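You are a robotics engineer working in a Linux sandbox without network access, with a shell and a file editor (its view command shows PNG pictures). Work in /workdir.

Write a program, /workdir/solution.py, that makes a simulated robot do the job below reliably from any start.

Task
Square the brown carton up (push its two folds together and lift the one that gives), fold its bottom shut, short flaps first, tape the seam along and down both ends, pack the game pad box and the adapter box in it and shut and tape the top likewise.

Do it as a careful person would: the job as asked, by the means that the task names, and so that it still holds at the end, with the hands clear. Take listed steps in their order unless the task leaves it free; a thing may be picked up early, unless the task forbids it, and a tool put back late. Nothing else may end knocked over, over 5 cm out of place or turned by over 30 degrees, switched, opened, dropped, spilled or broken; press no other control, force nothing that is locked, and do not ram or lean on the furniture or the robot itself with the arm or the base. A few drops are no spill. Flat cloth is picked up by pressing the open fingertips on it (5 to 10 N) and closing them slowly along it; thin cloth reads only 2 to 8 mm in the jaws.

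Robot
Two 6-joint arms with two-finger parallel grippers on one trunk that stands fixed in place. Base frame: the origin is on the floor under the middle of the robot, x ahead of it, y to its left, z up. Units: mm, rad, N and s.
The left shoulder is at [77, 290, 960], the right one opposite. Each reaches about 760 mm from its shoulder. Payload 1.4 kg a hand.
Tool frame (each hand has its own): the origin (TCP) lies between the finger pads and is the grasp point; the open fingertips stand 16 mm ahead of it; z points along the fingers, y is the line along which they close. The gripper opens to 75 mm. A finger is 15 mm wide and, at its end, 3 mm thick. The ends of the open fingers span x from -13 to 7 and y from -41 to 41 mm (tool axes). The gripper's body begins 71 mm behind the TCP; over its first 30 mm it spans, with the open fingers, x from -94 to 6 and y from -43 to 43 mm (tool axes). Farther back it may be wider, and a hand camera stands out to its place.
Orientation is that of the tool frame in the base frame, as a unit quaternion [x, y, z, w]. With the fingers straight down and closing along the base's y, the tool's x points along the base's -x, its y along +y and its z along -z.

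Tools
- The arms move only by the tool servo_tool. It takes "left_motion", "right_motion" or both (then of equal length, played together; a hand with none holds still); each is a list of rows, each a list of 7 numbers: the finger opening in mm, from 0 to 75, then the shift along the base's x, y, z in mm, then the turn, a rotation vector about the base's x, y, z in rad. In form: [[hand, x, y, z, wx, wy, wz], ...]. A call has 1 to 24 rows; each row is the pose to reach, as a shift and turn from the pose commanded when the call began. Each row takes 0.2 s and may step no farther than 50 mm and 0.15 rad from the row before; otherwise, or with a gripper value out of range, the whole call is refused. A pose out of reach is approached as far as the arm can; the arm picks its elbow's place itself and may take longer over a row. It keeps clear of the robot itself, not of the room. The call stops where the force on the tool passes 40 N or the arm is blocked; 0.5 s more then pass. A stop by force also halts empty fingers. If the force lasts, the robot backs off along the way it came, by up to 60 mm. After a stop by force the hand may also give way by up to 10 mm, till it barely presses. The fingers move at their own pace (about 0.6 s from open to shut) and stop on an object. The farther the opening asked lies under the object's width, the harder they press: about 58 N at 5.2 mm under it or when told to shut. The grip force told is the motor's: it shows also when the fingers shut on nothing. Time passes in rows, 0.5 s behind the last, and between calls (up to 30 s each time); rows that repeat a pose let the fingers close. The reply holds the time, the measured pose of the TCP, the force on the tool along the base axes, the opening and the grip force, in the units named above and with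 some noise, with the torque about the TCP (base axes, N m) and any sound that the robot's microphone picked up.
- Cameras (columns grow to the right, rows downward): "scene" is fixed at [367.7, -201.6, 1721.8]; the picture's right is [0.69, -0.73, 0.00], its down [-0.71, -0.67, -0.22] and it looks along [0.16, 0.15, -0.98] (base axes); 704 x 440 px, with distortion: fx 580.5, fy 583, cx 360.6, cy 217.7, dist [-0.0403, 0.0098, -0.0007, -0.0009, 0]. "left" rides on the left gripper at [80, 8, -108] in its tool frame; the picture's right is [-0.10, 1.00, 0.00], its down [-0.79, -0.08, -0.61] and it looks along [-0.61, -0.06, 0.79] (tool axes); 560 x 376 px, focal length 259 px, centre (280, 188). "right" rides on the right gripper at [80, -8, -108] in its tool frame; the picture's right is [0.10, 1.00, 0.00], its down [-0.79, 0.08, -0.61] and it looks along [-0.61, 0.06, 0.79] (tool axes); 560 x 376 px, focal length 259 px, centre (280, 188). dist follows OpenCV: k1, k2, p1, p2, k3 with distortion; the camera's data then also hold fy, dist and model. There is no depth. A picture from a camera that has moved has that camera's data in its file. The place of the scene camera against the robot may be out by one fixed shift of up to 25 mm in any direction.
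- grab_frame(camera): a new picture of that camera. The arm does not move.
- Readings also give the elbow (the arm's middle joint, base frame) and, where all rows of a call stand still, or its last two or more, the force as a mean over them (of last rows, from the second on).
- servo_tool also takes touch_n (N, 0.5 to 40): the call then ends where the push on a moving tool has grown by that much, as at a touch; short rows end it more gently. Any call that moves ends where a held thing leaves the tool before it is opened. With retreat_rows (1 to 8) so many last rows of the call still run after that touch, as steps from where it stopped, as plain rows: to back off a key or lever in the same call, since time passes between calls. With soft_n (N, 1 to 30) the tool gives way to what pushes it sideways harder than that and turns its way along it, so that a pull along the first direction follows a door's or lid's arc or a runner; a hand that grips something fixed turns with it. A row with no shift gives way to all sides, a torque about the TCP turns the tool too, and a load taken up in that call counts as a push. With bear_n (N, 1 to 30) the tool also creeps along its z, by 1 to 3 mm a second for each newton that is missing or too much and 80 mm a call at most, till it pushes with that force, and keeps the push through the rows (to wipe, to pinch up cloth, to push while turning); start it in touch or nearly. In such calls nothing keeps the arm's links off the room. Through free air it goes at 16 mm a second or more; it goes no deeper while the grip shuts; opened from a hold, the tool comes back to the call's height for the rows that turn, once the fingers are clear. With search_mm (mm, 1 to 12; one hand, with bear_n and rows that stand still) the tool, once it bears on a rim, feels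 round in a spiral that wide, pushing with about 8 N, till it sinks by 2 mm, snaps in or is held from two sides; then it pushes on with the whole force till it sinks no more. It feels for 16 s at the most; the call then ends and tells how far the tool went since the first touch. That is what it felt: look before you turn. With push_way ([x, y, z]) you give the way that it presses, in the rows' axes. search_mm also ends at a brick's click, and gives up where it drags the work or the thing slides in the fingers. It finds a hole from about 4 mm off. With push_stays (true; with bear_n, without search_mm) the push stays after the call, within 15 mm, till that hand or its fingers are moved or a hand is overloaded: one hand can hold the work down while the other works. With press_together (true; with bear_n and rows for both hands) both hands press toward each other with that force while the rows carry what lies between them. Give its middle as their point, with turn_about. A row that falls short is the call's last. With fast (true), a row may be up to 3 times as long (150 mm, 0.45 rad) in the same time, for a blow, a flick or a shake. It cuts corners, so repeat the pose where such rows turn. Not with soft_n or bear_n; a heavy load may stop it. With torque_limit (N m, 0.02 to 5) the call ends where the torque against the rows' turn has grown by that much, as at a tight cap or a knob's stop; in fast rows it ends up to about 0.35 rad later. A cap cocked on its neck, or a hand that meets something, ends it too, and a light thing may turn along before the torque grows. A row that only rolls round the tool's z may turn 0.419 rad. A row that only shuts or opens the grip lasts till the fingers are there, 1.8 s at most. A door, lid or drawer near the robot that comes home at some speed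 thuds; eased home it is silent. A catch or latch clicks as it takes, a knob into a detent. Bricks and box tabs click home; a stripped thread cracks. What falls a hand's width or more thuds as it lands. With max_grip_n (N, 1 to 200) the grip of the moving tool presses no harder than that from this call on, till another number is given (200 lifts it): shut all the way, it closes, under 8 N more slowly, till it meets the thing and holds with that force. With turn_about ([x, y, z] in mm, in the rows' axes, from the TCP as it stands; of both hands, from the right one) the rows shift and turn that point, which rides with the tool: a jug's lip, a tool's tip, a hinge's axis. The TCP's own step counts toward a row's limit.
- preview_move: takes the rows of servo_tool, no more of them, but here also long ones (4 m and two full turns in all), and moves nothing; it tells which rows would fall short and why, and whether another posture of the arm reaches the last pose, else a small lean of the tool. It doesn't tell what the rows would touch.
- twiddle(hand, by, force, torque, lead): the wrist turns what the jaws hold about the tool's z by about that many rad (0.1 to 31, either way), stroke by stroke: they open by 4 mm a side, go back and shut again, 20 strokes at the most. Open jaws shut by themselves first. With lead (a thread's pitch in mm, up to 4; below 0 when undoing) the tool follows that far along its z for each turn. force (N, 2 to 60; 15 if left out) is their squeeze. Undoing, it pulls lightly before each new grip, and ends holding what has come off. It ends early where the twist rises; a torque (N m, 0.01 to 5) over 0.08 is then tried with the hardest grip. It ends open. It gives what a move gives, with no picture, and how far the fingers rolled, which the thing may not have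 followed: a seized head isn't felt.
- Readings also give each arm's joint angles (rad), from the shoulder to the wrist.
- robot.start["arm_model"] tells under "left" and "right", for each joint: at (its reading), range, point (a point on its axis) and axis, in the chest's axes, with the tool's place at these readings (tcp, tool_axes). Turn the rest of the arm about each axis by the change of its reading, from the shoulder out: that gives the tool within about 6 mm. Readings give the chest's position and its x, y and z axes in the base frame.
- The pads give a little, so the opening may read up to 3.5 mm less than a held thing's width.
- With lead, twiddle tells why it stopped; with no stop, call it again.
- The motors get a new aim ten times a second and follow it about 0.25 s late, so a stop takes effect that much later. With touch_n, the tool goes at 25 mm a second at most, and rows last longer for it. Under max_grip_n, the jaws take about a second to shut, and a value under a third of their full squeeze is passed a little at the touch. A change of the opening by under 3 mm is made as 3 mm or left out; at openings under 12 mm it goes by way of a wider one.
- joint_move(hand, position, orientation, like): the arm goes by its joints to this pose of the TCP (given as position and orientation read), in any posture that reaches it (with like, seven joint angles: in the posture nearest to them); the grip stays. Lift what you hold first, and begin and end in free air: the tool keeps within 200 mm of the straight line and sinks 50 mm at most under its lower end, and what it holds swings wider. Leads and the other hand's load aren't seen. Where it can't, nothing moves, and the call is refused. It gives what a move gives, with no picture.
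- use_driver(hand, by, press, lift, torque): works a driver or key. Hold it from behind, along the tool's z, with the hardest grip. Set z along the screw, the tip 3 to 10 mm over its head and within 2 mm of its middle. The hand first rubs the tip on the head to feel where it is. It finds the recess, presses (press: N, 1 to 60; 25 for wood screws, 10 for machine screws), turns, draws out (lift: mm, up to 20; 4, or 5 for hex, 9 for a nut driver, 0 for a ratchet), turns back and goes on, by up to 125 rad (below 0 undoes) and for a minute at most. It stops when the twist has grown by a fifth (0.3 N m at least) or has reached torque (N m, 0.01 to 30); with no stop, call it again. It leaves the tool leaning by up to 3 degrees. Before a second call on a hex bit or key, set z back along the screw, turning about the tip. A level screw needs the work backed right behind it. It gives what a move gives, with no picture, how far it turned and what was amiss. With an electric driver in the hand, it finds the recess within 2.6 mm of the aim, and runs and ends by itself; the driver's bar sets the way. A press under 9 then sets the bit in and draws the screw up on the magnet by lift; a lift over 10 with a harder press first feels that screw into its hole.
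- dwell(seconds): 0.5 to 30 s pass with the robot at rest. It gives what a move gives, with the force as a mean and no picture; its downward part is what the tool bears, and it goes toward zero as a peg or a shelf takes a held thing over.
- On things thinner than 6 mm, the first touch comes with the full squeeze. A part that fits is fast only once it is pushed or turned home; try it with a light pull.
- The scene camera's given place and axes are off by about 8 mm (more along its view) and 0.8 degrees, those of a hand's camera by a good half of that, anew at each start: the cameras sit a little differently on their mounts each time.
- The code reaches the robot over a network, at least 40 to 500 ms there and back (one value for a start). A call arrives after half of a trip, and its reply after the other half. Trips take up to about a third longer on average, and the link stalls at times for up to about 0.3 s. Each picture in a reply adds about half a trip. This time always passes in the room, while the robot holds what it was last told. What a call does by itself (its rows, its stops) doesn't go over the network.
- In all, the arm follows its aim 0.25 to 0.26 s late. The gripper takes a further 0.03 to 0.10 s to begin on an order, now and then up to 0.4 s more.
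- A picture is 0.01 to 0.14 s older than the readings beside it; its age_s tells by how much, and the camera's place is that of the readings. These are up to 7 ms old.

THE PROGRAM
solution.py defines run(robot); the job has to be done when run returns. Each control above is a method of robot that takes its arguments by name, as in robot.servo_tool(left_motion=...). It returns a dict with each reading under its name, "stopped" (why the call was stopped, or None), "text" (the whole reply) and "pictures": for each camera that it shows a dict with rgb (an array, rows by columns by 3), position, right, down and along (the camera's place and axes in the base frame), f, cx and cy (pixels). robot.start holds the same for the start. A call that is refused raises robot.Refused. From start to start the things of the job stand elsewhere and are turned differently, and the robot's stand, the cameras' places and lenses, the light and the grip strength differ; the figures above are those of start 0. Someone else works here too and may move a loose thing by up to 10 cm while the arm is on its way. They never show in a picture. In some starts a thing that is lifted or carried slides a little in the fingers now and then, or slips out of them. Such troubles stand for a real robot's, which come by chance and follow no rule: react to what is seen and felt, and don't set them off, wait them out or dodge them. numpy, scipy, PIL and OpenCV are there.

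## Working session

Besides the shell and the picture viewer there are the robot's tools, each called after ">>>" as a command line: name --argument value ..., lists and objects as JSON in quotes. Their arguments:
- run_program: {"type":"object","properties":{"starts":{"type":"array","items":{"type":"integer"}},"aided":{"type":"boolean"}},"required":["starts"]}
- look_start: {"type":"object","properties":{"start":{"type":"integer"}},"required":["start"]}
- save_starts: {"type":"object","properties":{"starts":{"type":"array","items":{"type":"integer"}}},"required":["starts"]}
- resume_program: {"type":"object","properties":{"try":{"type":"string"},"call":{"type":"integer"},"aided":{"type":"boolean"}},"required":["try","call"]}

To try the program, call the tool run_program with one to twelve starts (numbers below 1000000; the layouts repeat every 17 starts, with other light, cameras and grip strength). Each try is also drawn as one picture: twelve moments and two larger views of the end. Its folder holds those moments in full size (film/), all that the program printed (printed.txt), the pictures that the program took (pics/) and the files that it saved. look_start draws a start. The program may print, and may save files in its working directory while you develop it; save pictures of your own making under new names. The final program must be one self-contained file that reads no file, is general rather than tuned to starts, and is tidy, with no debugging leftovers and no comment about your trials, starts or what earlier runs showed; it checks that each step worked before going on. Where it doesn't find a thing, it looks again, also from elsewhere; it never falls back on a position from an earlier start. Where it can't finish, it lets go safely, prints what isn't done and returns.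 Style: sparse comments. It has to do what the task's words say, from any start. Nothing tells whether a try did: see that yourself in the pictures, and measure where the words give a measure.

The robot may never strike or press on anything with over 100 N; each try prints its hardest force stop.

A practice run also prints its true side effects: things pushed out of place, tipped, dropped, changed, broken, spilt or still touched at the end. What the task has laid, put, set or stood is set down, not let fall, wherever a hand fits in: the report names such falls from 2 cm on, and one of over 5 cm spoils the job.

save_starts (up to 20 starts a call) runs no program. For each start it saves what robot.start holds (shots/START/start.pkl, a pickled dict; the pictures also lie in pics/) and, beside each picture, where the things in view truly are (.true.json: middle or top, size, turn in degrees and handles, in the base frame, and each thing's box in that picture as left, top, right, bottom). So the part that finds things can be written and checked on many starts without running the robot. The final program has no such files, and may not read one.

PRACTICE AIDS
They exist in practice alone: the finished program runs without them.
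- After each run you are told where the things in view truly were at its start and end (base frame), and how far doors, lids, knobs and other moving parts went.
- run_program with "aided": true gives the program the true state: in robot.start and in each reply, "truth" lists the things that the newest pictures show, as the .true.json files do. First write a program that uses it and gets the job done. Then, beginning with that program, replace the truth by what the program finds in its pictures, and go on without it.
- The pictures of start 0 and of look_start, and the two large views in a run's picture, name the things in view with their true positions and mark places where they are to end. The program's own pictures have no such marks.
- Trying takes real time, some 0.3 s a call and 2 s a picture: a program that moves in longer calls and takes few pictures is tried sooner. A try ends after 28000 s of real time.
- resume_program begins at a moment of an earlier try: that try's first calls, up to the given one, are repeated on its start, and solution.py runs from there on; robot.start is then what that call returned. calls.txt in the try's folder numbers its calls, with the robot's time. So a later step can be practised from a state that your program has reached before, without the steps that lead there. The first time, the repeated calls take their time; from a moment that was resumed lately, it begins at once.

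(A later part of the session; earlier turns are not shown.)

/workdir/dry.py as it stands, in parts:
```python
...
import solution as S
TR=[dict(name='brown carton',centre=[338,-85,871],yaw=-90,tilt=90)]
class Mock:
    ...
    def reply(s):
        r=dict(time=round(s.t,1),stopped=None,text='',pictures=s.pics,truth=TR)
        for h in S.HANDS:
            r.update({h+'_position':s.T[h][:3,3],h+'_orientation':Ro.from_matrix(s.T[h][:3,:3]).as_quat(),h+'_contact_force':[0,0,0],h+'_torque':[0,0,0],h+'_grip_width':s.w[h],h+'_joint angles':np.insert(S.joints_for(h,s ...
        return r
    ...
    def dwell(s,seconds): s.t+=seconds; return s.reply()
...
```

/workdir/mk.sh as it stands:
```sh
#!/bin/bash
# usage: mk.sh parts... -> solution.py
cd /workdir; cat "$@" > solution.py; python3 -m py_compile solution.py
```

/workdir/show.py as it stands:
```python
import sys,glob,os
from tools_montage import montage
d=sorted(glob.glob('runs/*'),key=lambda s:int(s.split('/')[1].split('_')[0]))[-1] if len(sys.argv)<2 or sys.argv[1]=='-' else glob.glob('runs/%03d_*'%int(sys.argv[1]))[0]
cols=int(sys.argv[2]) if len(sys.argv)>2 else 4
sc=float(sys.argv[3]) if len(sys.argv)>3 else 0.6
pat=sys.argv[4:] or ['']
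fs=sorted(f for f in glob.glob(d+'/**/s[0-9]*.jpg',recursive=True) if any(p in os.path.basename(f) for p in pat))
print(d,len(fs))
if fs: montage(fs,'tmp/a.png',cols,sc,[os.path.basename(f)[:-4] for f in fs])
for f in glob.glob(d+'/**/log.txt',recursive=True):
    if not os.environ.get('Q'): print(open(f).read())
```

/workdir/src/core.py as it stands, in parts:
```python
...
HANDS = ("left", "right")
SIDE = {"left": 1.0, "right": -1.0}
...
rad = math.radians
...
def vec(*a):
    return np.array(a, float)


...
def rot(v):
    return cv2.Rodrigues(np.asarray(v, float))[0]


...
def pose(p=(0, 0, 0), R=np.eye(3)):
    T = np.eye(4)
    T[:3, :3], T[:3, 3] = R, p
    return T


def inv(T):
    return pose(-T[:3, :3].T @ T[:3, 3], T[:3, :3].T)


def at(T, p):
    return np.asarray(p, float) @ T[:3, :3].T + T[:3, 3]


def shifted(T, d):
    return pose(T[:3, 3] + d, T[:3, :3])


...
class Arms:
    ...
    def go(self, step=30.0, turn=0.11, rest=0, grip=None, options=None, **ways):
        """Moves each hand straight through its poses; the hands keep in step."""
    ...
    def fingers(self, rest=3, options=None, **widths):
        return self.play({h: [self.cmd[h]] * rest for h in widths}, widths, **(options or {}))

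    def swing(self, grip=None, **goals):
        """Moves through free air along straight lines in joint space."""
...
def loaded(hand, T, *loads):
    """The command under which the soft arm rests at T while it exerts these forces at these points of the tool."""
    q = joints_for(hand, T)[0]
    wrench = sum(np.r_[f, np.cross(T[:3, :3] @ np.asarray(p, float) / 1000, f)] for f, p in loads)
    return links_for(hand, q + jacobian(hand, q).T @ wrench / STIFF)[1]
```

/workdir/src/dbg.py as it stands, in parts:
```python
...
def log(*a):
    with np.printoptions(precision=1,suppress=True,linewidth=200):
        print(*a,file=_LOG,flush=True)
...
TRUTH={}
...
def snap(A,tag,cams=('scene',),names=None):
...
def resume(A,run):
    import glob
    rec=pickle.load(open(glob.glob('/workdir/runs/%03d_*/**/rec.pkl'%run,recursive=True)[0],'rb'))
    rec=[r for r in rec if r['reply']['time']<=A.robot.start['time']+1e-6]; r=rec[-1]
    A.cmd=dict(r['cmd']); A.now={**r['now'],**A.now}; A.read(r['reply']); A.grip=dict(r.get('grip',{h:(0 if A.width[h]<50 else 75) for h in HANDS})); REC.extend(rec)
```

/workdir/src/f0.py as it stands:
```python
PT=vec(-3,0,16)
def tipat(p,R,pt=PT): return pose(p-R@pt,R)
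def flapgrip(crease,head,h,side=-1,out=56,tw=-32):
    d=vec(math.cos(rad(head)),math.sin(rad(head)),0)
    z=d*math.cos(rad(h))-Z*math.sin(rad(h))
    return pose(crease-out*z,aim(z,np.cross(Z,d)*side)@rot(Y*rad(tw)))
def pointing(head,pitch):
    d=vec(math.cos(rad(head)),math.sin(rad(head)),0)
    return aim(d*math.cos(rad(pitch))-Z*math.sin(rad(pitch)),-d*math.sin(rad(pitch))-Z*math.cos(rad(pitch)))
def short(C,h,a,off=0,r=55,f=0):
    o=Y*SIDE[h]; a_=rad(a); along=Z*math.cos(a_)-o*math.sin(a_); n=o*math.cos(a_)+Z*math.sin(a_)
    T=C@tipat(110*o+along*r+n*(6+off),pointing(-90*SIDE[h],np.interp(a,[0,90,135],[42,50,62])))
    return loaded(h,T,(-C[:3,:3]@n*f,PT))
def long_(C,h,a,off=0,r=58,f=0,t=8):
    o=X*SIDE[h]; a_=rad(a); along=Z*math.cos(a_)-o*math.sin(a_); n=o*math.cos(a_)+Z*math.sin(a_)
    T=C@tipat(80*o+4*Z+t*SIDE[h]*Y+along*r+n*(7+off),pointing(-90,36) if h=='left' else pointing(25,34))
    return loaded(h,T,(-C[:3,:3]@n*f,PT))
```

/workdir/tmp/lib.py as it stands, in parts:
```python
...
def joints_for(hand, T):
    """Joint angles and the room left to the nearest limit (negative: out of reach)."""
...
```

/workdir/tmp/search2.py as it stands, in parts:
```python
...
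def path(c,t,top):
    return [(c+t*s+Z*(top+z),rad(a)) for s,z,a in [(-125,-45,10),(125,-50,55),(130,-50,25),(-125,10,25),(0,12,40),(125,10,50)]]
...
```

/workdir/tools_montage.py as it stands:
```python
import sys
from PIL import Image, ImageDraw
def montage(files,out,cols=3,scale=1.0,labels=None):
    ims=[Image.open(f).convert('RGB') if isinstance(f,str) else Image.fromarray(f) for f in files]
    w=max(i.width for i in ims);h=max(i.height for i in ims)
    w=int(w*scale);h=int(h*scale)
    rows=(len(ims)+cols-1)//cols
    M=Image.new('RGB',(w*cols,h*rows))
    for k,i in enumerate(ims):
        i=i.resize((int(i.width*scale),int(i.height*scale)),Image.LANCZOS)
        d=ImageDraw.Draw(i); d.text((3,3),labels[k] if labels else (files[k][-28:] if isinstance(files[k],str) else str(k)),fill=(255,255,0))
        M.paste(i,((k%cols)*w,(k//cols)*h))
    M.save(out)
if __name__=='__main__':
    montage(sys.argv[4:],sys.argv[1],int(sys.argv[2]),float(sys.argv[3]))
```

View /workdir/tmp/a.png

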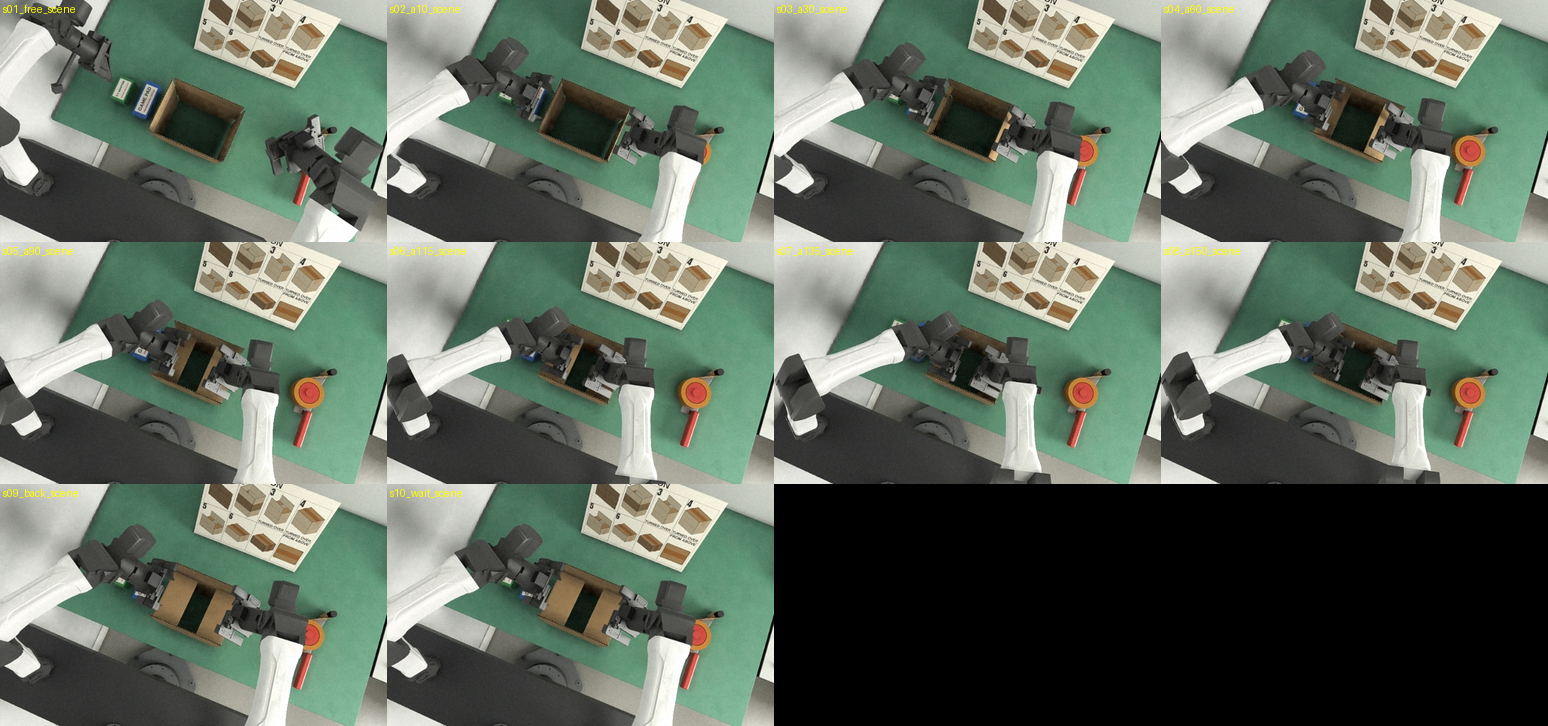

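```bash
cd /workdir
cat > src/e10.py <<'E'
def holdpose(C,t=70,f=0,dz=0,x=0):
    T=C@tipat(vec(x,t,4+7+dz),pointing(-90,36))
    return loaded('left',T,(-Z*f,PT))
def run(robot):
    A=Arms(robot); resume(A,23)
    C=pose((417,-85.5,918),rot(Z*rad(-1)))
    A.go(grip={'left':0,'right':0},left=short(C,'left',20,70,r=90),right=short(C,'right',20,70,r=90))
    A.swing(left=shifted(long_(C,'left',0,30,t=20),Z*60),right=shifted(long_(C,'right',0,50,t=60),Z*30))
    A.go(rest=2,**{h:long_(C,h,0,14) for h in HANDS})
    def rep(tag):
        for h in HANDS:
            o=C[:3,0]*SIDE[h]
            d=at(A.now[h],PT)-C[:3,3]-80*o-4*Z
            log(tag,h,'ang %.0f r %.0f t %.0f'%(math.degrees(math.atan2(-d@o,d[2])),math.hypot(d@o,d[2]),d[1]),'F',A.force[h],A.reply['stopped'] or '')
        snap(A,tag)
    rep('pre')
    last=0
    for a,f in ((10,2),(30,4),(55,4),(75,4),(90,5),(95,7)):
        A.go(step=6,rest=2,**{h:[long_(C,h,t,0,f=f) for t in np.linspace(last,a,4)[1:]] for h in HANDS}); rep('a%d'%a); last=a
    A.go(left=holdpose(C,70,4,0,22),step=8,rest=1); rep('slide')
    A.go(left=holdpose(C,70,2,5,22),rest=1)
    A.go(left=holdpose(C,70,3,3,0),grip={'left':44},step=8,rest=1); A.go(left=holdpose(C,70,11),rest=2,step=8); rep('hold')
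    A.go(right=[long_(C,'right',90,40,t=30),long_(C,'right',45,100,t=150)]); rep('alone')
E
./mk.sh src/core.py src/dbg.py src/gun0.py src/f0.py src/e10.py; python3 dry.py 23 29
```

```text
call 1 right margin -0.10 row 16/16 [ 414. -250. 1037.] [-0.11  0.37  1.24  1.63  0.77 -1.71] ['go:172', 'run:298']
call 2 left margin -0.06 row 18/18 [ 505.  -38. 1028.] [ 0.47  1.03  0.24  1.32  0.76 -0.88] ['swing:184', 'run:299']
call 2 right margin -0.04 row 1/18 [ 403. -241. 1036.] [-0.06  0.31  1.3   1.57  0.83 -1.6 ] ['swing:184', 'run:299']
call 3 left margin -0.06 row 3/5 [518. -64. 987.] [ 0.51  1.13  0.24  1.2   0.78 -0.83] ['go:172', 'run:300']
call 4 left margin -0.02 row 1/10 [513. -65. 986.] [ 0.51  1.03  0.43  1.11  0.77 -0.83] ['go:172', 'run:310']
dry run done: 14 calls, t=84
```

```bash
cd /workdir && cat src/core.py src/f0.py > tmp/lib.py && cat > tmp/s4.py <<'E'
import sys; sys.path.insert(0,'tmp')
from lib import *
for hand in HANDS:
 for x,y in ((417,-85),(450,-85),(450,-40)):
  print(hand,x,y)
  for head in (90,80,70,60):
    print('  ',head,' '.join('%5.2f'%min(joints_for(hand,tipat(vec(x+100,y+SIDE[hand]*8,z),pointing(-SIDE[hand]*head,p)))[1] for z in (980,1015)) for p in (20,30,40,50)))
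E
python3 tmp/s4.py
```

```text
left 417 -85
   90  0.53  0.05 -0.44 -0.93
   80  0.69  0.47 -0.07 -0.64
   70  0.88  0.78  0.21 -0.41
   60  1.09  0.99  0.41 -0.24
left 450 -85
   90  0.11 -0.39 -0.89 -1.38
   80  0.59  0.07 -0.48 -1.06
   70  0.85  0.41 -0.17 -0.81
   60  1.05  0.65  0.05 -0.63
left 450 -40
   90  0.24 -0.23 -0.67 -1.11
   80  0.60  0.27 -0.25 -0.78
   70  0.78  0.63  0.08 -0.51
   60  0.97  0.90  0.32 -0.31
right 417 -85
   90  0.33  0.23  0.03 -0.22
   80  0.42  0.58  0.41  0.11
   70  0.56  0.70  0.67  0.39
   60  0.74  0.85  0.85  0.55
right 450 -85
   90  0.09 -0.16 -0.41 -0.67
   80  0.41  0.44  0.06 -0.32
   70  0.55  0.69  0.45 -0.01
   60  0.73  0.83  0.76  0.23
right 450 -40
   90  0.24 -0.12 -0.45 -0.77
   80  0.48  0.44  0.00 -0.43
   70  0.63  0.75  0.37 -0.14
   60  0.82  0.91  0.66  0.09
```

```bash
cd /workdir && sed -i "s/pointing(-90,36) if h/pointing(-80,30) if h/" src/f0.py && sed -i "s/right=short(C,'right',20,70,r=90)/right=short(C,'right',20,40,r=80)/" src/e10.py && ./mk.sh src/core.py src/dbg.py src/gun0.py src/f0.py src/e10.py; python3 dry.py 23 29
```

```text
call 1 right margin 0.07 row 16/16 [ 415. -225. 1018.] [-0.04  0.33  1.37  1.47  0.76 -1.61] ['go:172', 'run:298']
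dry run done: 14 calls, t=84
```

>>> resume_program --try "023_start15" --call 29 --aided true

```text
start 15: the program ran to its end; ended at 99 s after 24 calls; force stops 0; side effects: carton back bottom is still touched; picture: runs/024_start15/film.png
truly, at the start (base frame, mm): brown carton middle [440.0, -85.0, 742.0], turned -90.0 degrees; game pad box middle [450.0, 125.0, 760.0], turned -90.0 degrees; brown carton inside top [395.0, -85.0, 823.0], turned -90.0 degrees; adapter box middle [450.0, 220.0, 765.0], turned -90.0 degrees; red tape gun middle [460.0, -494.0, 769.0], turned 0.0 degrees; brown carton right bottom flap middle [353.0, -275.0, 745.0], turned to -0.0 degrees (shut 90.0, open 0.0); brown carton back bottom flap middle [349.0, -245.0, 751.0], turned to 0.0 degrees (shut 90.0, open 0.0); brown carton left bottom flap middle [353.0, -55.0, 748.0], turned to 0.0 degrees (shut 90.0, open 0.0); brown carton left wall middle [440.0, -55.0, 748.0], turned to 2.0 degrees (shut 90.0, open 0.0); brown carton front bottom flap middle [349.0, -85.0, 742.0], turned to 0.0 degrees (shut 90.0, open 0.0); brown carton back wall middle [440.0, -245.0, 751.0], turned to 178.0 degrees (shut 90.0, open 0.0); brown carton left top flap middle [527.0, -55.0, 748.0], turned to 0.0 degrees (shut 90.0, open 0.0); brown carton front top flap middle [531.0, -85.0, 742.0], turned to 0.0 degrees (shut 90.0, open 0.0); brown carton back top flap middle [531.0, -245.0, 751.0], turned to 0.0 degrees (shut 90.0, open 0.0)
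truly, at the end (base frame, mm): brown carton middle [284.0, -60.0, 918.0], turned -129.0 degrees; game pad box middle [450.0, 125.0, 760.0], turned -90.0 degrees; brown carton inside top [277.0, -144.0, 957.0], turned -129.0 degrees; adapter box middle [450.0, 220.0, 765.0], turned -90.0 degrees; brown carton back bottom flap middle [281.0, -225.0, 1022.0], turned to -14.5 degrees (shut 90.0, open 0.0); brown carton left top flap middle [430.0, -61.0, 1009.0], turned to 0.9 degrees (shut 90.0, open 0.0); brown carton back wall middle [355.0, -193.0, 981.0], turned to 80.5 degrees (shut 90.0, open 0.0); brown carton left bottom flap middle [278.0, -106.0, 1084.0], turned to 0.0 degrees (shut 90.0, open 0.0); brown carton left wall middle [354.0, -83.0, 1047.0], turned to 99.5 degrees (shut 90.0, open 0.0); brown carton right bottom flap middle [209.0, -192.0, 889.0], turned to 0.2 degrees (shut 90.0, open 0.0); brown carton front top flap middle [363.0, -36.0, 879.0], turned to 1.4 degrees (shut 90.0, open 0.0); brown carton back top flap middle [434.0, -169.0, 943.0], turned to -1.3 degrees (shut 90.0, open 0.0); brown carton front bottom flap middle [205.0, -84.0, 957.0], turned to 0.3 degrees (shut 90.0, open 0.0); brown carton right wall middle [285.0, -169.0, 852.0], turned to 99.5 degrees (shut 90.0, open 0.0); brown carton right top flap middle [361.0, -145.0, 816.0], turned to 1.3 degrees (shut 90.0, open 0.0); leaflet middle [810.0, -165.0, 873.0], turned -90.0 degrees
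truly, parts that move: brown carton right bottom flap turns from 90 (shut) to 0 (open) degrees: -0 at the start, -0 to 0.2 on the way, 0.2 at the end; brown carton back bottom flap turns from 90 (shut) to 0 (open) degrees: 0 at the start, -29.7 to 5.3 on the way, -14.5 at the end; brown carton left bottom flap turns from 90 (shut) to 0 (open) degrees: 0 at the start, 0 to 0 on the way, 0 at the end; brown carton left wall turns from 90 (shut) to 0 (open) degrees: 2 at the start, 2 to 99.5 on the way, 99.5 at the end; brown carton front bottom flap turns from 90 (shut) to 0 (open) degrees: 0 at the start, 0 to 0.3 on the way, 0.3 at the end; brown carton back wall turns from 90 (shut) to 0 (open) degrees: 178 at the start, 80.5 to 178 on the way, 80.5 at the end; brown carton left top flap turns from 90 (shut) to 0 (open) degrees: 0 at the start, 0 to 2.8 on the way, 0.9 at the end; brown carton front top flap turns from 90 (shut) to 0 (open) degrees: 0 at the start, 0 to 1.6 on the way, 1.4 at the end
```

```bash
cd /workdir && python3 show.py - 4 0.55
```

```text
runs/024_start15 10
pre left ang -27 r 57 t 11 F [ 4.1 -1.1  0. ] 
pre right ang -31 r 53 t -15 F [-1.4 -1.9 -1.7] 
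   pre bB=-29.7 lT=2.8 lW=85.3 rT=2.3 rW=85.3 ncarton[396, 66, 890] y-155.0 t74
a10 left ang -16 r 61 t 21 F [7.3 2.1 1.2] 
a10 right ang -6 r 43 t -25 F [-5.2 -4.7 -0.5] 
   a10 bB=-16.6 lT=2.3 lW=86 rT=2.5 rW=86 ncarton[390, 65, 896] y-155.0 t80
a30 left ang -18 r 54 t 32 F [12.3  2.5  2.6] 
a30 right ang 18 r 38 t -31 F [-10.1  -4.5   3. ] 
   a30 bB=-9.2 lW=83 rT=2.8 rW=83 ncarton[385, 63, 898] y-149.0 t80
a55 left ang -7 r 61 t 30 F [9.9 4.3 6.2] 
a55 right ang 53 r 44 t -39 F [-11.8  -7.2   8.9] 
   a55 bB=5.3 bT=-1.9 lW=86.5 rT=3.2 rW=86.5 ncarton[378, 52, 901] y-151.0 t87
a75 left ang -18 r 79 t 30 F [9.2 4.1 8.8] stopped in row 8 (left hand): the arm was blocked; the commanded pose is now the measured one
a75 right ang 70 r 58 t -45 F [-11.4  -8.2  10.4] stopped in row 8 (left hand): the arm was blocked; the commanded pose is now the measured one
   a75 lW=83.3 rT=2.9 rW=83.3 ncarton[427, 48, 897] y-152.0 t84
a90 left ang 2 r 67 t 16 F [ 0.  -0.3 -0.8] stopped in row 24 (left hand): the arm was blocked; the commanded pose is now the measured one
a90 right ang 114 r 39 t -37 F [-0.7 -0.7  0.2] stopped in row 24 (left hand): the arm was blocked; the commanded pose is now the measured one
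   a90 bB=-11 lW=83.5 rT=4 rW=83.5 ncarton[435, 59, 881] y-152.0 t84
a95 left ang -1 r 65 t 18 F [-1.1  0.5 -1.1] stopped in row 24 (left hand): the arm was blocked; the commanded pose is now the measured one
a95 right ang 116 r 48 t -35 F [ 0.   0.1 -0.3] stopped in row 24 (left hand): the arm was blocked; the commanded pose is now the measured one
   a95 bB=-12.7 lW=83.2 rT=2.6 rW=83.2 ncarton[445, 62, 879] y-149.0 t83
slide left ang 15 r 68 t 41 F [ 0.4  0.3 -0.6] stopped in row 16 (left hand): the arm was blocked; the commanded pose is now the measured one
slide right ang 125 r 43 t -28 F [-0.7  0.3  0.4] stopped in row 16 (left hand): the arm was blocked; the commanded pose is now the measured one
   slide bB=-18.3 lW=78.4 rT=4 rW=78.4 ncarton[438, 73, 875] y-136.0 t79
hold left ang 15 r 63 t 67 F [ 3.6  4.  18.1] stopped in row 21 (left hand): the arm was blocked; the commanded pose is now the measured one
hold right ang 137 r 40 t -25 F [-1.9 -0.4 -2.6] stopped in row 21 (left hand): the arm was blocked; the commanded pose is now the measured one
   hold bB=-22.5 fT=1.6 lW=70.3 rT=3.9 rW=70.3 ncarton[418, 81, 869] y-114.0 t71
alone left ang 21 r 67 t 66 F [0.4 0.6 2.9] 
alone right ang -28 r 112 t -143 F [-0.3  1.8 -3.8] 
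   alone bB=-14.5 lW=99.5 rW=99.5 ncarton[284, -60, 918] y-129.0 t76
```

View /workdir/tmp/a.png

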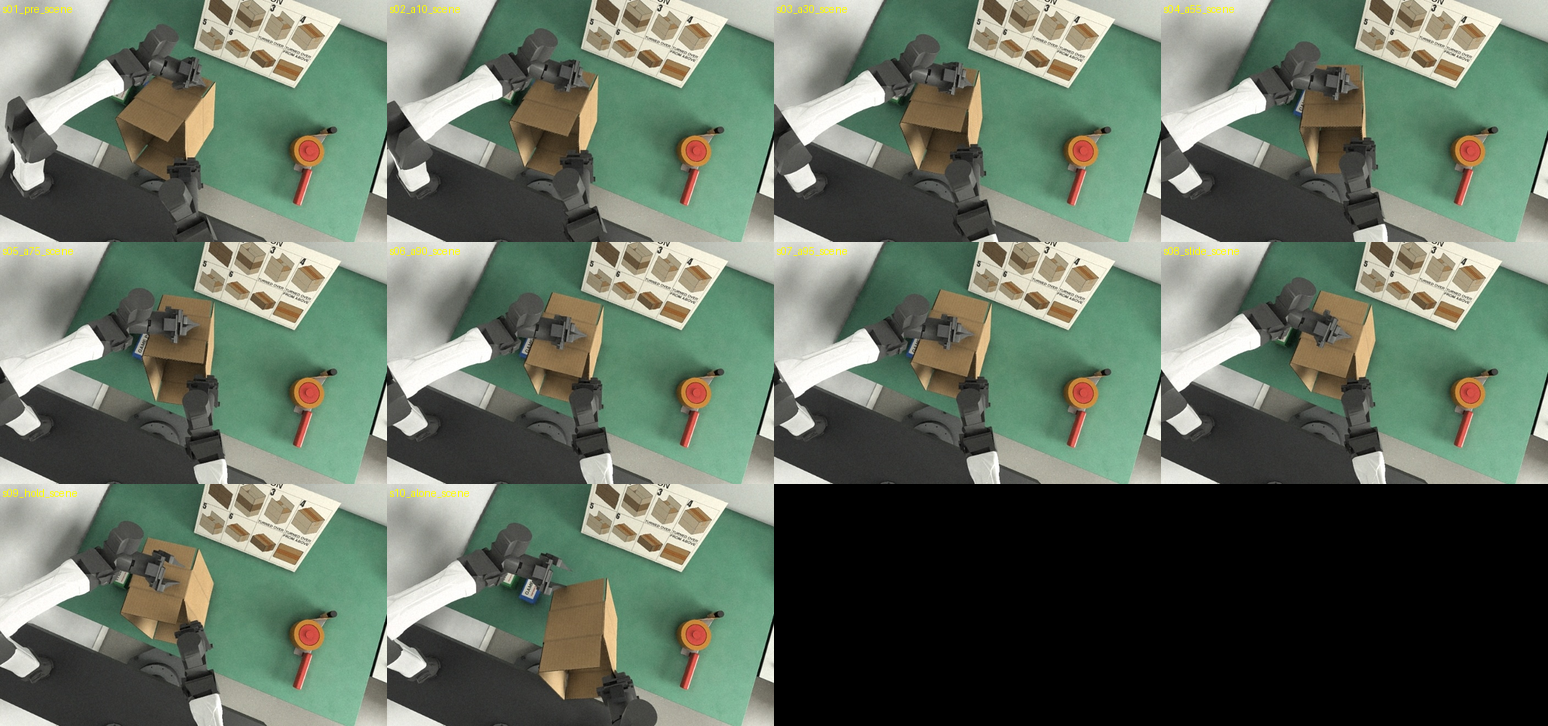

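```bash
cd /workdir && tail -2 runs/023_start15/calls.txt; echo 'print("last call:",open(d+"/calls.txt").read().split("\n")[-2])' >> show.py
```

```text
70 129.4 s dwell
71 129.5 s grab_frame
```

>>> resume_program --try "023_start15" --call 71 --aided true

```text
start 15: the program ran to its end; ended at 161 s after 24 calls; force stops 0; side effects: carton left bottom is still touched; carton front bottom is still touched; picture: runs/025_start15/film.png
truly, at the start (base frame, mm): brown carton middle [440.0, -85.0, 742.0], turned -90.0 degrees; game pad box middle [450.0, 125.0, 760.0], turned -90.0 degrees; brown carton inside top [395.0, -85.0, 823.0], turned -90.0 degrees; adapter box middle [450.0, 220.0, 765.0], turned -90.0 degrees; red tape gun middle [460.0, -494.0, 769.0], turned 0.0 degrees; brown carton right bottom flap middle [353.0, -275.0, 745.0], turned to -0.0 degrees (shut 90.0, open 0.0); brown carton back bottom flap middle [349.0, -245.0, 751.0], turned to 0.0 degrees (shut 90.0, open 0.0); brown carton left bottom flap middle [353.0, -55.0, 748.0], turned to 0.0 degrees (shut 90.0, open 0.0); brown carton left wall middle [440.0, -55.0, 748.0], turned to 2.0 degrees (shut 90.0, open 0.0); brown carton front bottom flap middle [349.0, -85.0, 742.0], turned to 0.0 degrees (shut 90.0, open 0.0); brown carton back wall middle [440.0, -245.0, 751.0], turned to 178.0 degrees (shut 90.0, open 0.0); brown carton left top flap middle [527.0, -55.0, 748.0], turned to 0.0 degrees (shut 90.0, open 0.0); brown carton front top flap middle [531.0, -85.0, 742.0], turned to 0.0 degrees (shut 90.0, open 0.0); brown carton back top flap middle [531.0, -245.0, 751.0], turned to 0.0 degrees (shut 90.0, open 0.0)
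truly, at the end (base frame, mm): brown carton middle [370.0, -36.0, 871.0], turned -76.0 degrees; game pad box middle [449.0, 131.0, 760.0], turned -86.0 degrees; brown carton inside top [449.0, -16.0, 917.0], turned -76.0 degrees; adapter box middle [450.0, 220.0, 765.0], turned -90.0 degrees; brown carton left bottom flap middle [430.0, 55.0, 900.0], turned to 118.2 degrees (shut 90.0, open 0.0); brown carton left wall middle [423.0, 90.0, 872.0], turned to 87.6 degrees (shut 90.0, open 0.0); brown carton front bottom flap middle [369.0, -36.0, 963.0], turned to -1.4 degrees (shut 90.0, open 0.0); brown carton back bottom flap middle [508.0, -7.0, 957.0], turned to 33.6 degrees (shut 90.0, open 0.0); brown carton right bottom flap middle [469.0, -87.0, 918.0], turned to 92.1 degrees (shut 90.0, open 0.0); brown carton front top flap middle [371.0, -36.0, 780.0], turned to -0.0 degrees (shut 90.0, open 0.0); brown carton back wall middle [530.0, -2.0, 873.0], turned to 92.4 degrees (shut 90.0, open 0.0); brown carton left top flap middle [424.0, 89.0, 785.0], turned to 1.3 degrees (shut 90.0, open 0.0); brown carton right wall middle [478.0, -127.0, 872.0], turned to 87.6 degrees (shut 90.0, open 0.0); brown carton back top flap middle [530.0, -2.0, 782.0], turned to 1.3 degrees (shut 90.0, open 0.0); brown carton right top flap middle [479.0, -127.0, 785.0], turned to -0.0 degrees (shut 90.0, open 0.0); red tape gun middle [460.0, -494.0, 769.0], turned 0.0 degrees
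truly, parts that move: brown carton right bottom flap turns from 90 (shut) to 0 (open) degrees: -0 at the start, -0 to 152 on the way, 92.1 at the end; brown carton back bottom flap turns from 90 (shut) to 0 (open) degrees: 0 at the start, -0.3 to 63.2 on the way, 33.6 at the end; brown carton left bottom flap turns from 90 (shut) to 0 (open) degrees: 0 at the start, 0 to 149.2 on the way, 118.2 at the end; brown carton left wall turns from 90 (shut) to 0 (open) degrees: 2 at the start, 2 to 89 on the way, 87.6 at the end; brown carton front bottom flap turns from 90 (shut) to 0 (open) degrees: 0 at the start, -1.4 to 9.1 on the way, -1.4 at the end; brown carton back wall turns from 90 (shut) to 0 (open) degrees: 178 at the start, 91 to 178 on the way, 92.4 at the end; brown carton left top flap turns from 90 (shut) to 0 (open) degrees: 0 at the start, 0 to 1.3 on the way, 1.3 at the end; brown carton front top flap turns from 90 (shut) to 0 (open) degrees: 0 at the start, -1.5 to 1.4 on the way, -0 at the end
```

```bash
cd /workdir && python3 show.py - 4 0.55
```

```text
runs/025_start15 10
pre left ang -21 r 62 t 11 F [ 1.7 -0.2  0.6] 
pre right ang -22 r 60 t -9 F [-1.1 -2.  -1.4] 
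   pre lB=90.3 lW=87.6 rB=92.3 rW=87.6 ncarton[330, -85, 871] y-90.0 t90
a10 left ang -2 r 61 t 9 F [ 5.9 -0.7  1.8] 
a10 right ang -1 r 53 t -12 F [-3.1 -0.8  1. ] 
   a10 bB=8.4 fB=5.2 lB=90.3 lW=87.6 rB=92.3 rW=87.6 ncarton[336, -114, 871] y-79.0 t90
a30 left ang 11 r 59 t 12 F [6.6 0.1 2.4] 
a30 right ang 17 r 35 t -20 F [-7.1 -1.6  0.7] 
   a30 bB=20.3 fB=9.1 lB=90.3 lW=87.6 rB=92.3 rW=87.6 ncarton[346, -117, 871] y-75.0 t90
a55 left ang 30 r 50 t 14 F [6.5 0.3 3.4] 
a55 right ang 87 r 18 t -28 F [-5.1 -0.7  1.4] 
   a55 bB=44 bT=2.2 fB=2 lB=90.3 lW=87.6 rB=92.2 rW=87.6 ncarton[357, -115, 871] y-71.0 t90
a75 left ang 80 r 60 t 12 F [ 0.2 -0.1  3. ] 
a75 right ang 93 r 38 t -19 F [-1.8 -1.   1. ] 
   a75 bB=41.7 bT=2.2 lB=90.3 lW=87.6 rB=92.2 rW=87.6 ncarton[379, -109, 871] y-68.0 t90
a90 left ang 95 r 66 t 13 F [-0.8 -0.6  4.5] 
a90 right ang 128 r 45 t -24 F [-1.5 -0.6 -0. ] 
   a90 bB=57.6 bT=4.5 lB=90.3 lW=87.6 rB=92.2 rW=87.6 ncarton[385, -105, 874] y-68.0 t91
a95 left ang 103 r 69 t 15 F [-2.  -0.8  5.2] 
a95 right ang 154 r 53 t -31 F [-0.8 -0.6  0.7] 
   a95 bB=63.2 bT=7.6 lB=91.7 lW=87.6 rB=92.2 rW=87.6 ncarton[385, -101, 872] y-69.0 t90
slide left ang 93 r 63 t 73 F [-1.2 -1.1  2.4] 
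slide right ang 154 r 52 t -30 F [-0.2 -0.4  0.6] 
   slide bB=48.6 bT=2.6 lB=90.3 lW=87.6 rB=92.1 rW=87.6 ncarton[370, -37, 873] y-83.0 t90
hold left ang 113 r 105 t 95 F [-0.2  0.2  1.9] 
hold right ang 154 r 52 t -30 F [-0.7 -0.2  0.7] 
   hold bB=33.6 lB=118.2 lW=87.6 rB=92.1 rW=87.6 ncarton[367, -36, 871] y-79.0 t90
alone left ang 113 r 105 t 95 F [ 0.1 -0.6  1.8] 
alone right ang -17 r 119 t -148 F [ 1.4  3.7 -2.5] 
   alone bB=33.6 lB=118.2 lW=87.6 rB=92.1 rW=87.6 ncarton[370, -36, 871] y-76.0 t89

last call: 95 161.2 s grab_frame
```

View /workdir/tmp/a.png

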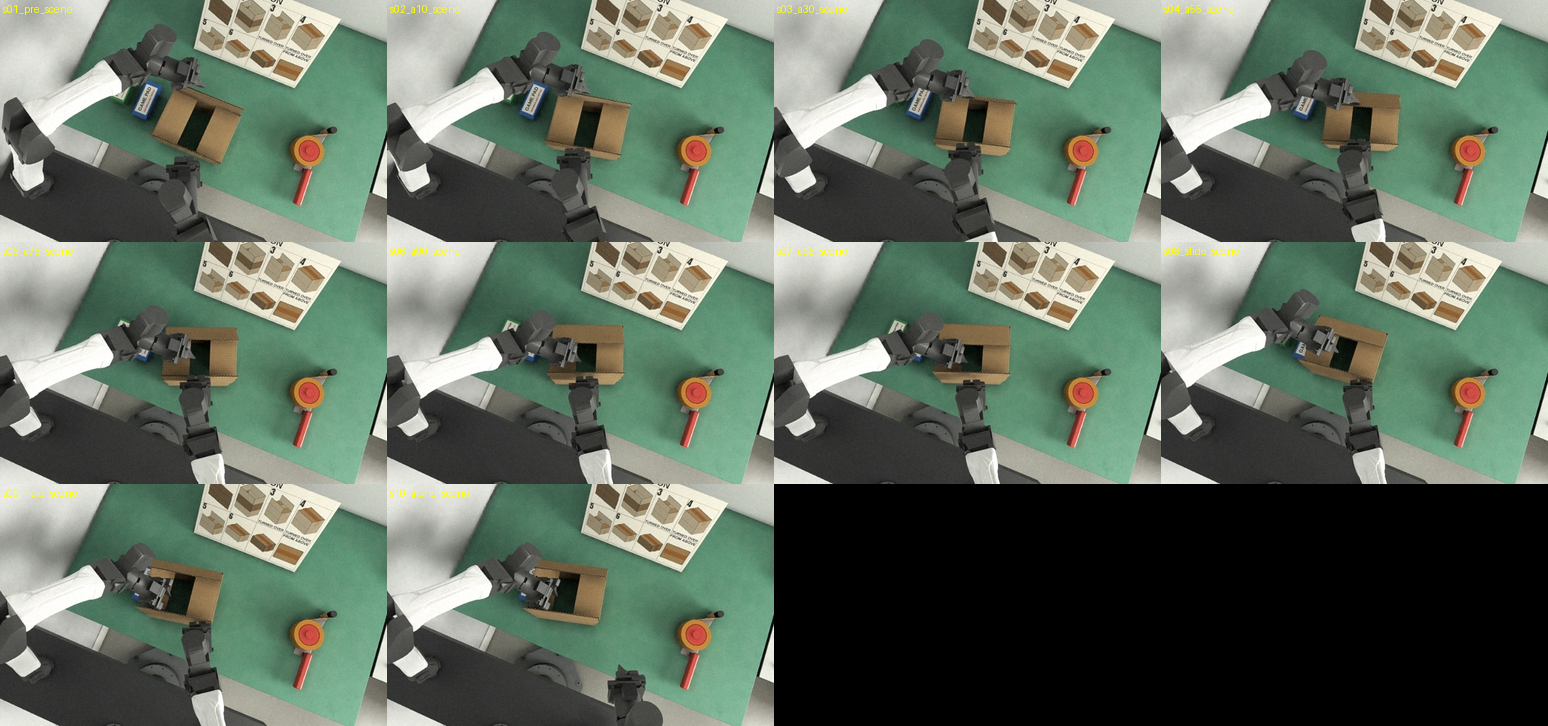

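```bash
cd /workdir
cat > src/f1.py <<'E'
def near(c,yaw,dz=0,h=90,top=922):
    C=pose((*c,top+dz),rot(Z*rad(yaw)))
    return flapgrip(at(C,vec(-81.5,0,0)),yaw,h,-1,56,-3)
def long_(C,h,a,off=0,r=60,f=0,t=0):
    o=X*SIDE[h]; a_=rad(a); along=Z*math.cos(a_)-o*math.sin(a_); n=o*math.cos(a_)+Z*math.sin(a_)
    T=C@tipat(80*o+4*Z+t*Y+along*r+n*(8+off),pointing(-135,32) if h=='left' else pointing(0,34))
    return loaded(h,T,(-C[:3,:3]@n*f,PT))
def holdpose(C,t=75,f=0,dz=0,x=0):
    T=C@tipat(vec(x,t,4+9+dz),pointing(-90,34))
    return loaded('left',T,(-Z*f,PT))
def carton(A,top=918):
    t=TRUTH['brown carton']; R=rot(Z*rad(t['yaw']+90)); C=pose(vec(*t['centre'][:2],top)+R@vec(81.5,0,0),R); log('C',C[:3,3],t['yaw']+90); return C
E
cat > src/e10.py <<'E'
def run(robot):
    A=Arms(robot); resume(A,23)
    C=pose((417,-85.5,918),rot(Z*rad(-1)))
    A.go(left=short(C,'left',20,70,r=90),right=short(C,'right',20,40,r=80))
    c0=(417,-85.5); c1=(420,-110)
    A.swing(left=tipat(vec(480,150,1040),pointing(-70,35)),right=near(c0,0,60,72),grip={'right':50,'left':0}); A.go(right=near(c0,0),step=10,rest=1); A.fingers(right=0)
    A.go(right=[near(c0,0,12),near(c1,45,12),near(c1,45,-1)],step=8,turn=0.08,rest=2); A.fingers(right=50); A.go(right=near(c1,45,60,72),step=15)
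    C=pose((*c1,918),rot(Z*rad(45)))
    A.swing(right=shifted(long_(C,'right',0,40),Z*60),grip={'right':75}); snap(A,'turned'); C=carton(A)
    A.go(rest=0,**{h:long_(C,h,0,35) for h in HANDS})
    A.go(rest=2,step=8,**{h:long_(C,h,0,8) for h in HANDS})
    def rep(tag):
        for h in HANDS:
            o=X*SIDE[h]
            d=at(inv(C),at(A.now[h],PT))-80*o-4*Z
            log(tag,h,'ang %.0f r %.0f t %.0f'%(math.degrees(math.atan2(-d@o,d[2])),math.hypot(d@o,d[2]),d[1]),'F',A.force[h]@C[:3,:3],A.reply['stopped'] or '')
        snap(A,tag)
    rep('pre')
    last=0
    for a,f in ((3,4),(15,6),(35,6.5),(55,6.5),(75,6.5),(90,7.5)):
        A.go(step=5,rest=2,**{h:[long_(C,h,t,0,f=f) for t in np.linspace(last,a,4)[1:]] for h in HANDS}); rep('a%d'%a); last=a
    robot.dwell(seconds=15)
    A.go(left=[long_(C,'left',a,o) for a,o in ((75,0),(60,10),(45,30))],step=10); rep('up')
    A.swing(left=holdpose(C,dz=85,x=12),grip={'left':70}); rep('over')
    A.go(left=[holdpose(C,dz=35,x=10,f=4),holdpose(C,dz=10,x=3,f=7)],step=8)
    A.go(left=holdpose(C,f=12),rest=2,step=8,grip={'left':50}); rep('hold')
    A.go(right=[long_(C,'right',90,30),long_(C,'right',45,100,t=-100)]); rep('alone')
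E
./mk.sh src/core.py src/dbg.py src/gun0.py src/f0.py src/f1.py src/e10.py; sed -i "s/centre=\[338,-85,871\],yaw=-90/centre=[362,-168,871],yaw=-45/" dry.py; python3 dry.py 23 71
```

```text
call 1 right margin 0.07 row 3/3 [ 415. -225. 1018.] [-0.04  0.33  1.37  1.47  0.76 -1.61] ['go:172', 'run:307']
dry run done: 21 calls, t=193
```

>>> resume_program --try "023_start15" --call 71 --aided true

```text
start 15: the program ran to its end; ended at 197 s after 34 calls; force stops 0; side effects: carton left bottom is still touched; carton front bottom is still touched; picture: runs/026_start15/film.png
truly, at the start (base frame, mm): brown carton middle [440.0, -85.0, 742.0], turned -90.0 degrees; game pad box middle [450.0, 125.0, 760.0], turned -90.0 degrees; brown carton inside top [395.0, -85.0, 823.0], turned -90.0 degrees; adapter box middle [450.0, 220.0, 765.0], turned -90.0 degrees; red tape gun middle [460.0, -494.0, 769.0], turned 0.0 degrees; brown carton right bottom flap middle [353.0, -275.0, 745.0], turned to -0.0 degrees (shut 90.0, open 0.0); brown carton back bottom flap middle [349.0, -245.0, 751.0], turned to 0.0 degrees (shut 90.0, open 0.0); brown carton left bottom flap middle [353.0, -55.0, 748.0], turned to 0.0 degrees (shut 90.0, open 0.0); brown carton left wall middle [440.0, -55.0, 748.0], turned to 2.0 degrees (shut 90.0, open 0.0); brown carton front bottom flap middle [349.0, -85.0, 742.0], turned to 0.0 degrees (shut 90.0, open 0.0); brown carton back wall middle [440.0, -245.0, 751.0], turned to 178.0 degrees (shut 90.0, open 0.0); brown carton left top flap middle [527.0, -55.0, 748.0], turned to 0.0 degrees (shut 90.0, open 0.0); brown carton front top flap middle [531.0, -85.0, 742.0], turned to 0.0 degrees (shut 90.0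, open 0.0); brown carton back top flap middle [531.0, -245.0, 751.0], turned to 0.0 degrees (shut 90.0, open 0.0)
truly, at the end (base frame, mm): brown carton middle [363.0, -97.0, 879.0], turned -46.0 degrees; game pad box middle [450.0, 125.0, 760.0], turned -90.0 degrees; brown carton inside top [419.0, -37.0, 923.0], turned -46.0 degrees; adapter box middle [450.0, 220.0, 765.0], turned -90.0 degrees; brown carton left bottom flap middle [365.0, 17.0, 892.0], turned to 132.5 degrees (shut 90.0, open 0.0); brown carton left wall middle [346.0, 38.0, 871.0], turned to 87.6 degrees (shut 90.0, open 0.0); brown carton front bottom flap middle [360.0, -91.0, 970.0], turned to 2.0 degrees (shut 90.0, open 0.0); brown carton back bottom flap middle [458.0, -5.0, 955.0], turned to 51.1 degrees (shut 90.0, open 0.0); brown carton front top flap middle [367.0, -102.0, 788.0], turned to -0.7 degrees (shut 90.0, open 0.0); brown carton back wall middle [485.0, 13.0, 879.0], turned to 92.4 degrees (shut 90.0, open 0.0); brown carton right bottom flap middle [472.0, -89.0, 930.0], turned to 91.8 degrees (shut 90.0, open 0.0); brown carton right wall middle [502.0, -122.0, 887.0], turned to 87.6 degrees (shut 90.0, open 0.0); brown carton right top flap middle [506.0, -126.0, 800.0], turned to 0.0 degrees (shut 90.0, open 0.0); red tape gun middle [460.0, -494.0, 769.0], turned 0.0 degrees
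truly, parts that move: brown carton right bottom flap turns from 90 (shut) to 0 (open) degrees: -0 at the start, -0 to 92.3 on the way, 91.8 at the end; brown carton back bottom flap turns from 90 (shut) to 0 (open) degrees: 0 at the start, -0.3 to 87.2 on the way, 51.1 at the end; brown carton left bottom flap turns from 90 (shut) to 0 (open) degrees: 0 at the start, 0 to 132.5 on the way, 132.5 at the end; brown carton left wall turns from 90 (shut) to 0 (open) degrees: 2 at the start, 2 to 91.9 on the way, 87.6 at the end; brown carton front bottom flap turns from 90 (shut) to 0 (open) degrees: 0 at the start, 0 to 14.2 on the way, 2 at the end; brown carton back wall turns from 90 (shut) to 0 (open) degrees: 178 at the start, 88.1 to 178 on the way, 92.4 at the end; brown carton left top flap turns from 90 (shut) to 0 (open) degrees: 0 at the start, 0 to 0 on the way, 0 at the end; brown carton front top flap turns from 90 (shut) to 0 (open) degrees: 0 at the start, -1 to 1.2 on the way, -0.7 at the end
```

```bash
cd /workdir && python3 show.py - 4 0.55
```

```text
runs/026_start15 12
   turned lB=90.2 lW=89.2 rB=92.1 rW=89.2 ncarton[334, -143, 871] y-46.0 t90
C [392.6 -86.4 918. ] 44.0
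pre left ang -16 r 59 t -0 F [ 2.1 -3.   0.5] 
pre right ang -17 r 60 t -0 F [-1.6 -0.2 -1.3] 
   pre lB=90.2 lW=89.2 rB=92.1 rW=89.2 ncarton[334, -143, 871] y-46.0 t90
a3 left ang 4 r 59 t 3 F [ 4.2 -2.7  0.8] 
a3 right ang -0 r 65 t -1 F [-3.3 -0.3  0.5] 
   a3 bB=5.8 fB=6.1 lB=90.2 lW=88.4 rB=92.1 rW=88.4 ncarton[329, -145, 871] y-46.0 t90
a15 left ang 15 r 59 t 4 F [ 6.4 -1.3  1.3] 
a15 right ang 8 r 61 t 1 F [-7.  -0.2  0.1] 
   a15 bB=14.4 fB=14.2 lB=90.2 lW=88.4 rB=92.1 rW=88.4 ncarton[329, -145, 871] y-46.0 t90
a35 left ang 28 r 54 t 2 F [6.  0.6 2.4] 
a35 right ang 19 r 32 t 5 F [-7.2 -0.6  2.1] 
   a35 bB=32.9 bT=4.5 fB=12.9 lB=90.1 lW=87.6 rB=92.1 rW=87.6 ncarton[335, -137, 871] y-46.0 t90
a55 left ang 51 r 47 t 2 F [ 5.5 -2.4  3.6] 
a55 right ang 87 r 10 t 8 F [-7.5  0.3  2.7] 
   a55 bB=58.6 fB=3.1 lB=90.1 lW=87.6 rB=92 rW=87.6 ncarton[339, -131, 871] y-47.0 t90
a75 left ang 83 r 62 t 11 F [ 0.7 -1.6  4.4] 
a75 right ang 110 r 34 t 7 F [-1.1 -0.3  0.4] 
   a75 bB=71.5 fB=2.3 lB=90.1 lW=87.8 rB=92 rW=87.8 ncarton[358, -115, 871] y-47.0 t90
a90 left ang 104 r 64 t 13 F [-0.8 -1.3  3.7] 
a90 right ang 151 r 44 t 10 F [-0.2 -0.2  1.2] 
   a90 bB=86.7 fB=2.3 lB=90.1 lW=88 rB=92 rW=88 ncarton[358, -112, 871] y-47.0 t90
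up left ang 12 r 72 t 0 F [-1.4  2.  -0.9] 
up right ang 151 r 45 t 10 F [ 0.2 -0.3  0.8] 
   up bB=51.3 fB=2.3 lB=90.1 lW=87.6 rB=92 rW=87.6 ncarton[362, -111, 871] y-47.0 t90
over left ang 36 r 116 t 74 F [ 1.1 -1.6  1.2] 
over right ang 151 r 45 t 10 F [ 0.4 -0.3  0.4] 
   over bB=51.3 fB=2.3 lB=90.1 lW=87.6 rB=92 rW=87.6 ncarton[362, -111, 871] y-47.0 t90
hold left ang 107 r 81 t 99 F [ 0.1 -0.   8. ] 
hold right ang 151 r 45 t 10 F [-0.5 -0.2  0.5] 
   hold bB=51.1 fB=2 lB=132 lW=87.9 rB=91.8 rW=87.9 ncarton[360, -98, 878] y-47.0 t90
alone left ang 107 r 81 t 99 F [ 0.2 -2.   8.8] 
alone right ang -16 r 125 t -98 F [-1.   3.6 -2.9] 
   alone bB=51.1 fB=2 lB=132.5 lW=87.6 rB=91.8 rW=87.6 ncarton[363, -97, 879] y-46.0 t90

last call: 105 197.3 s grab_frame
```

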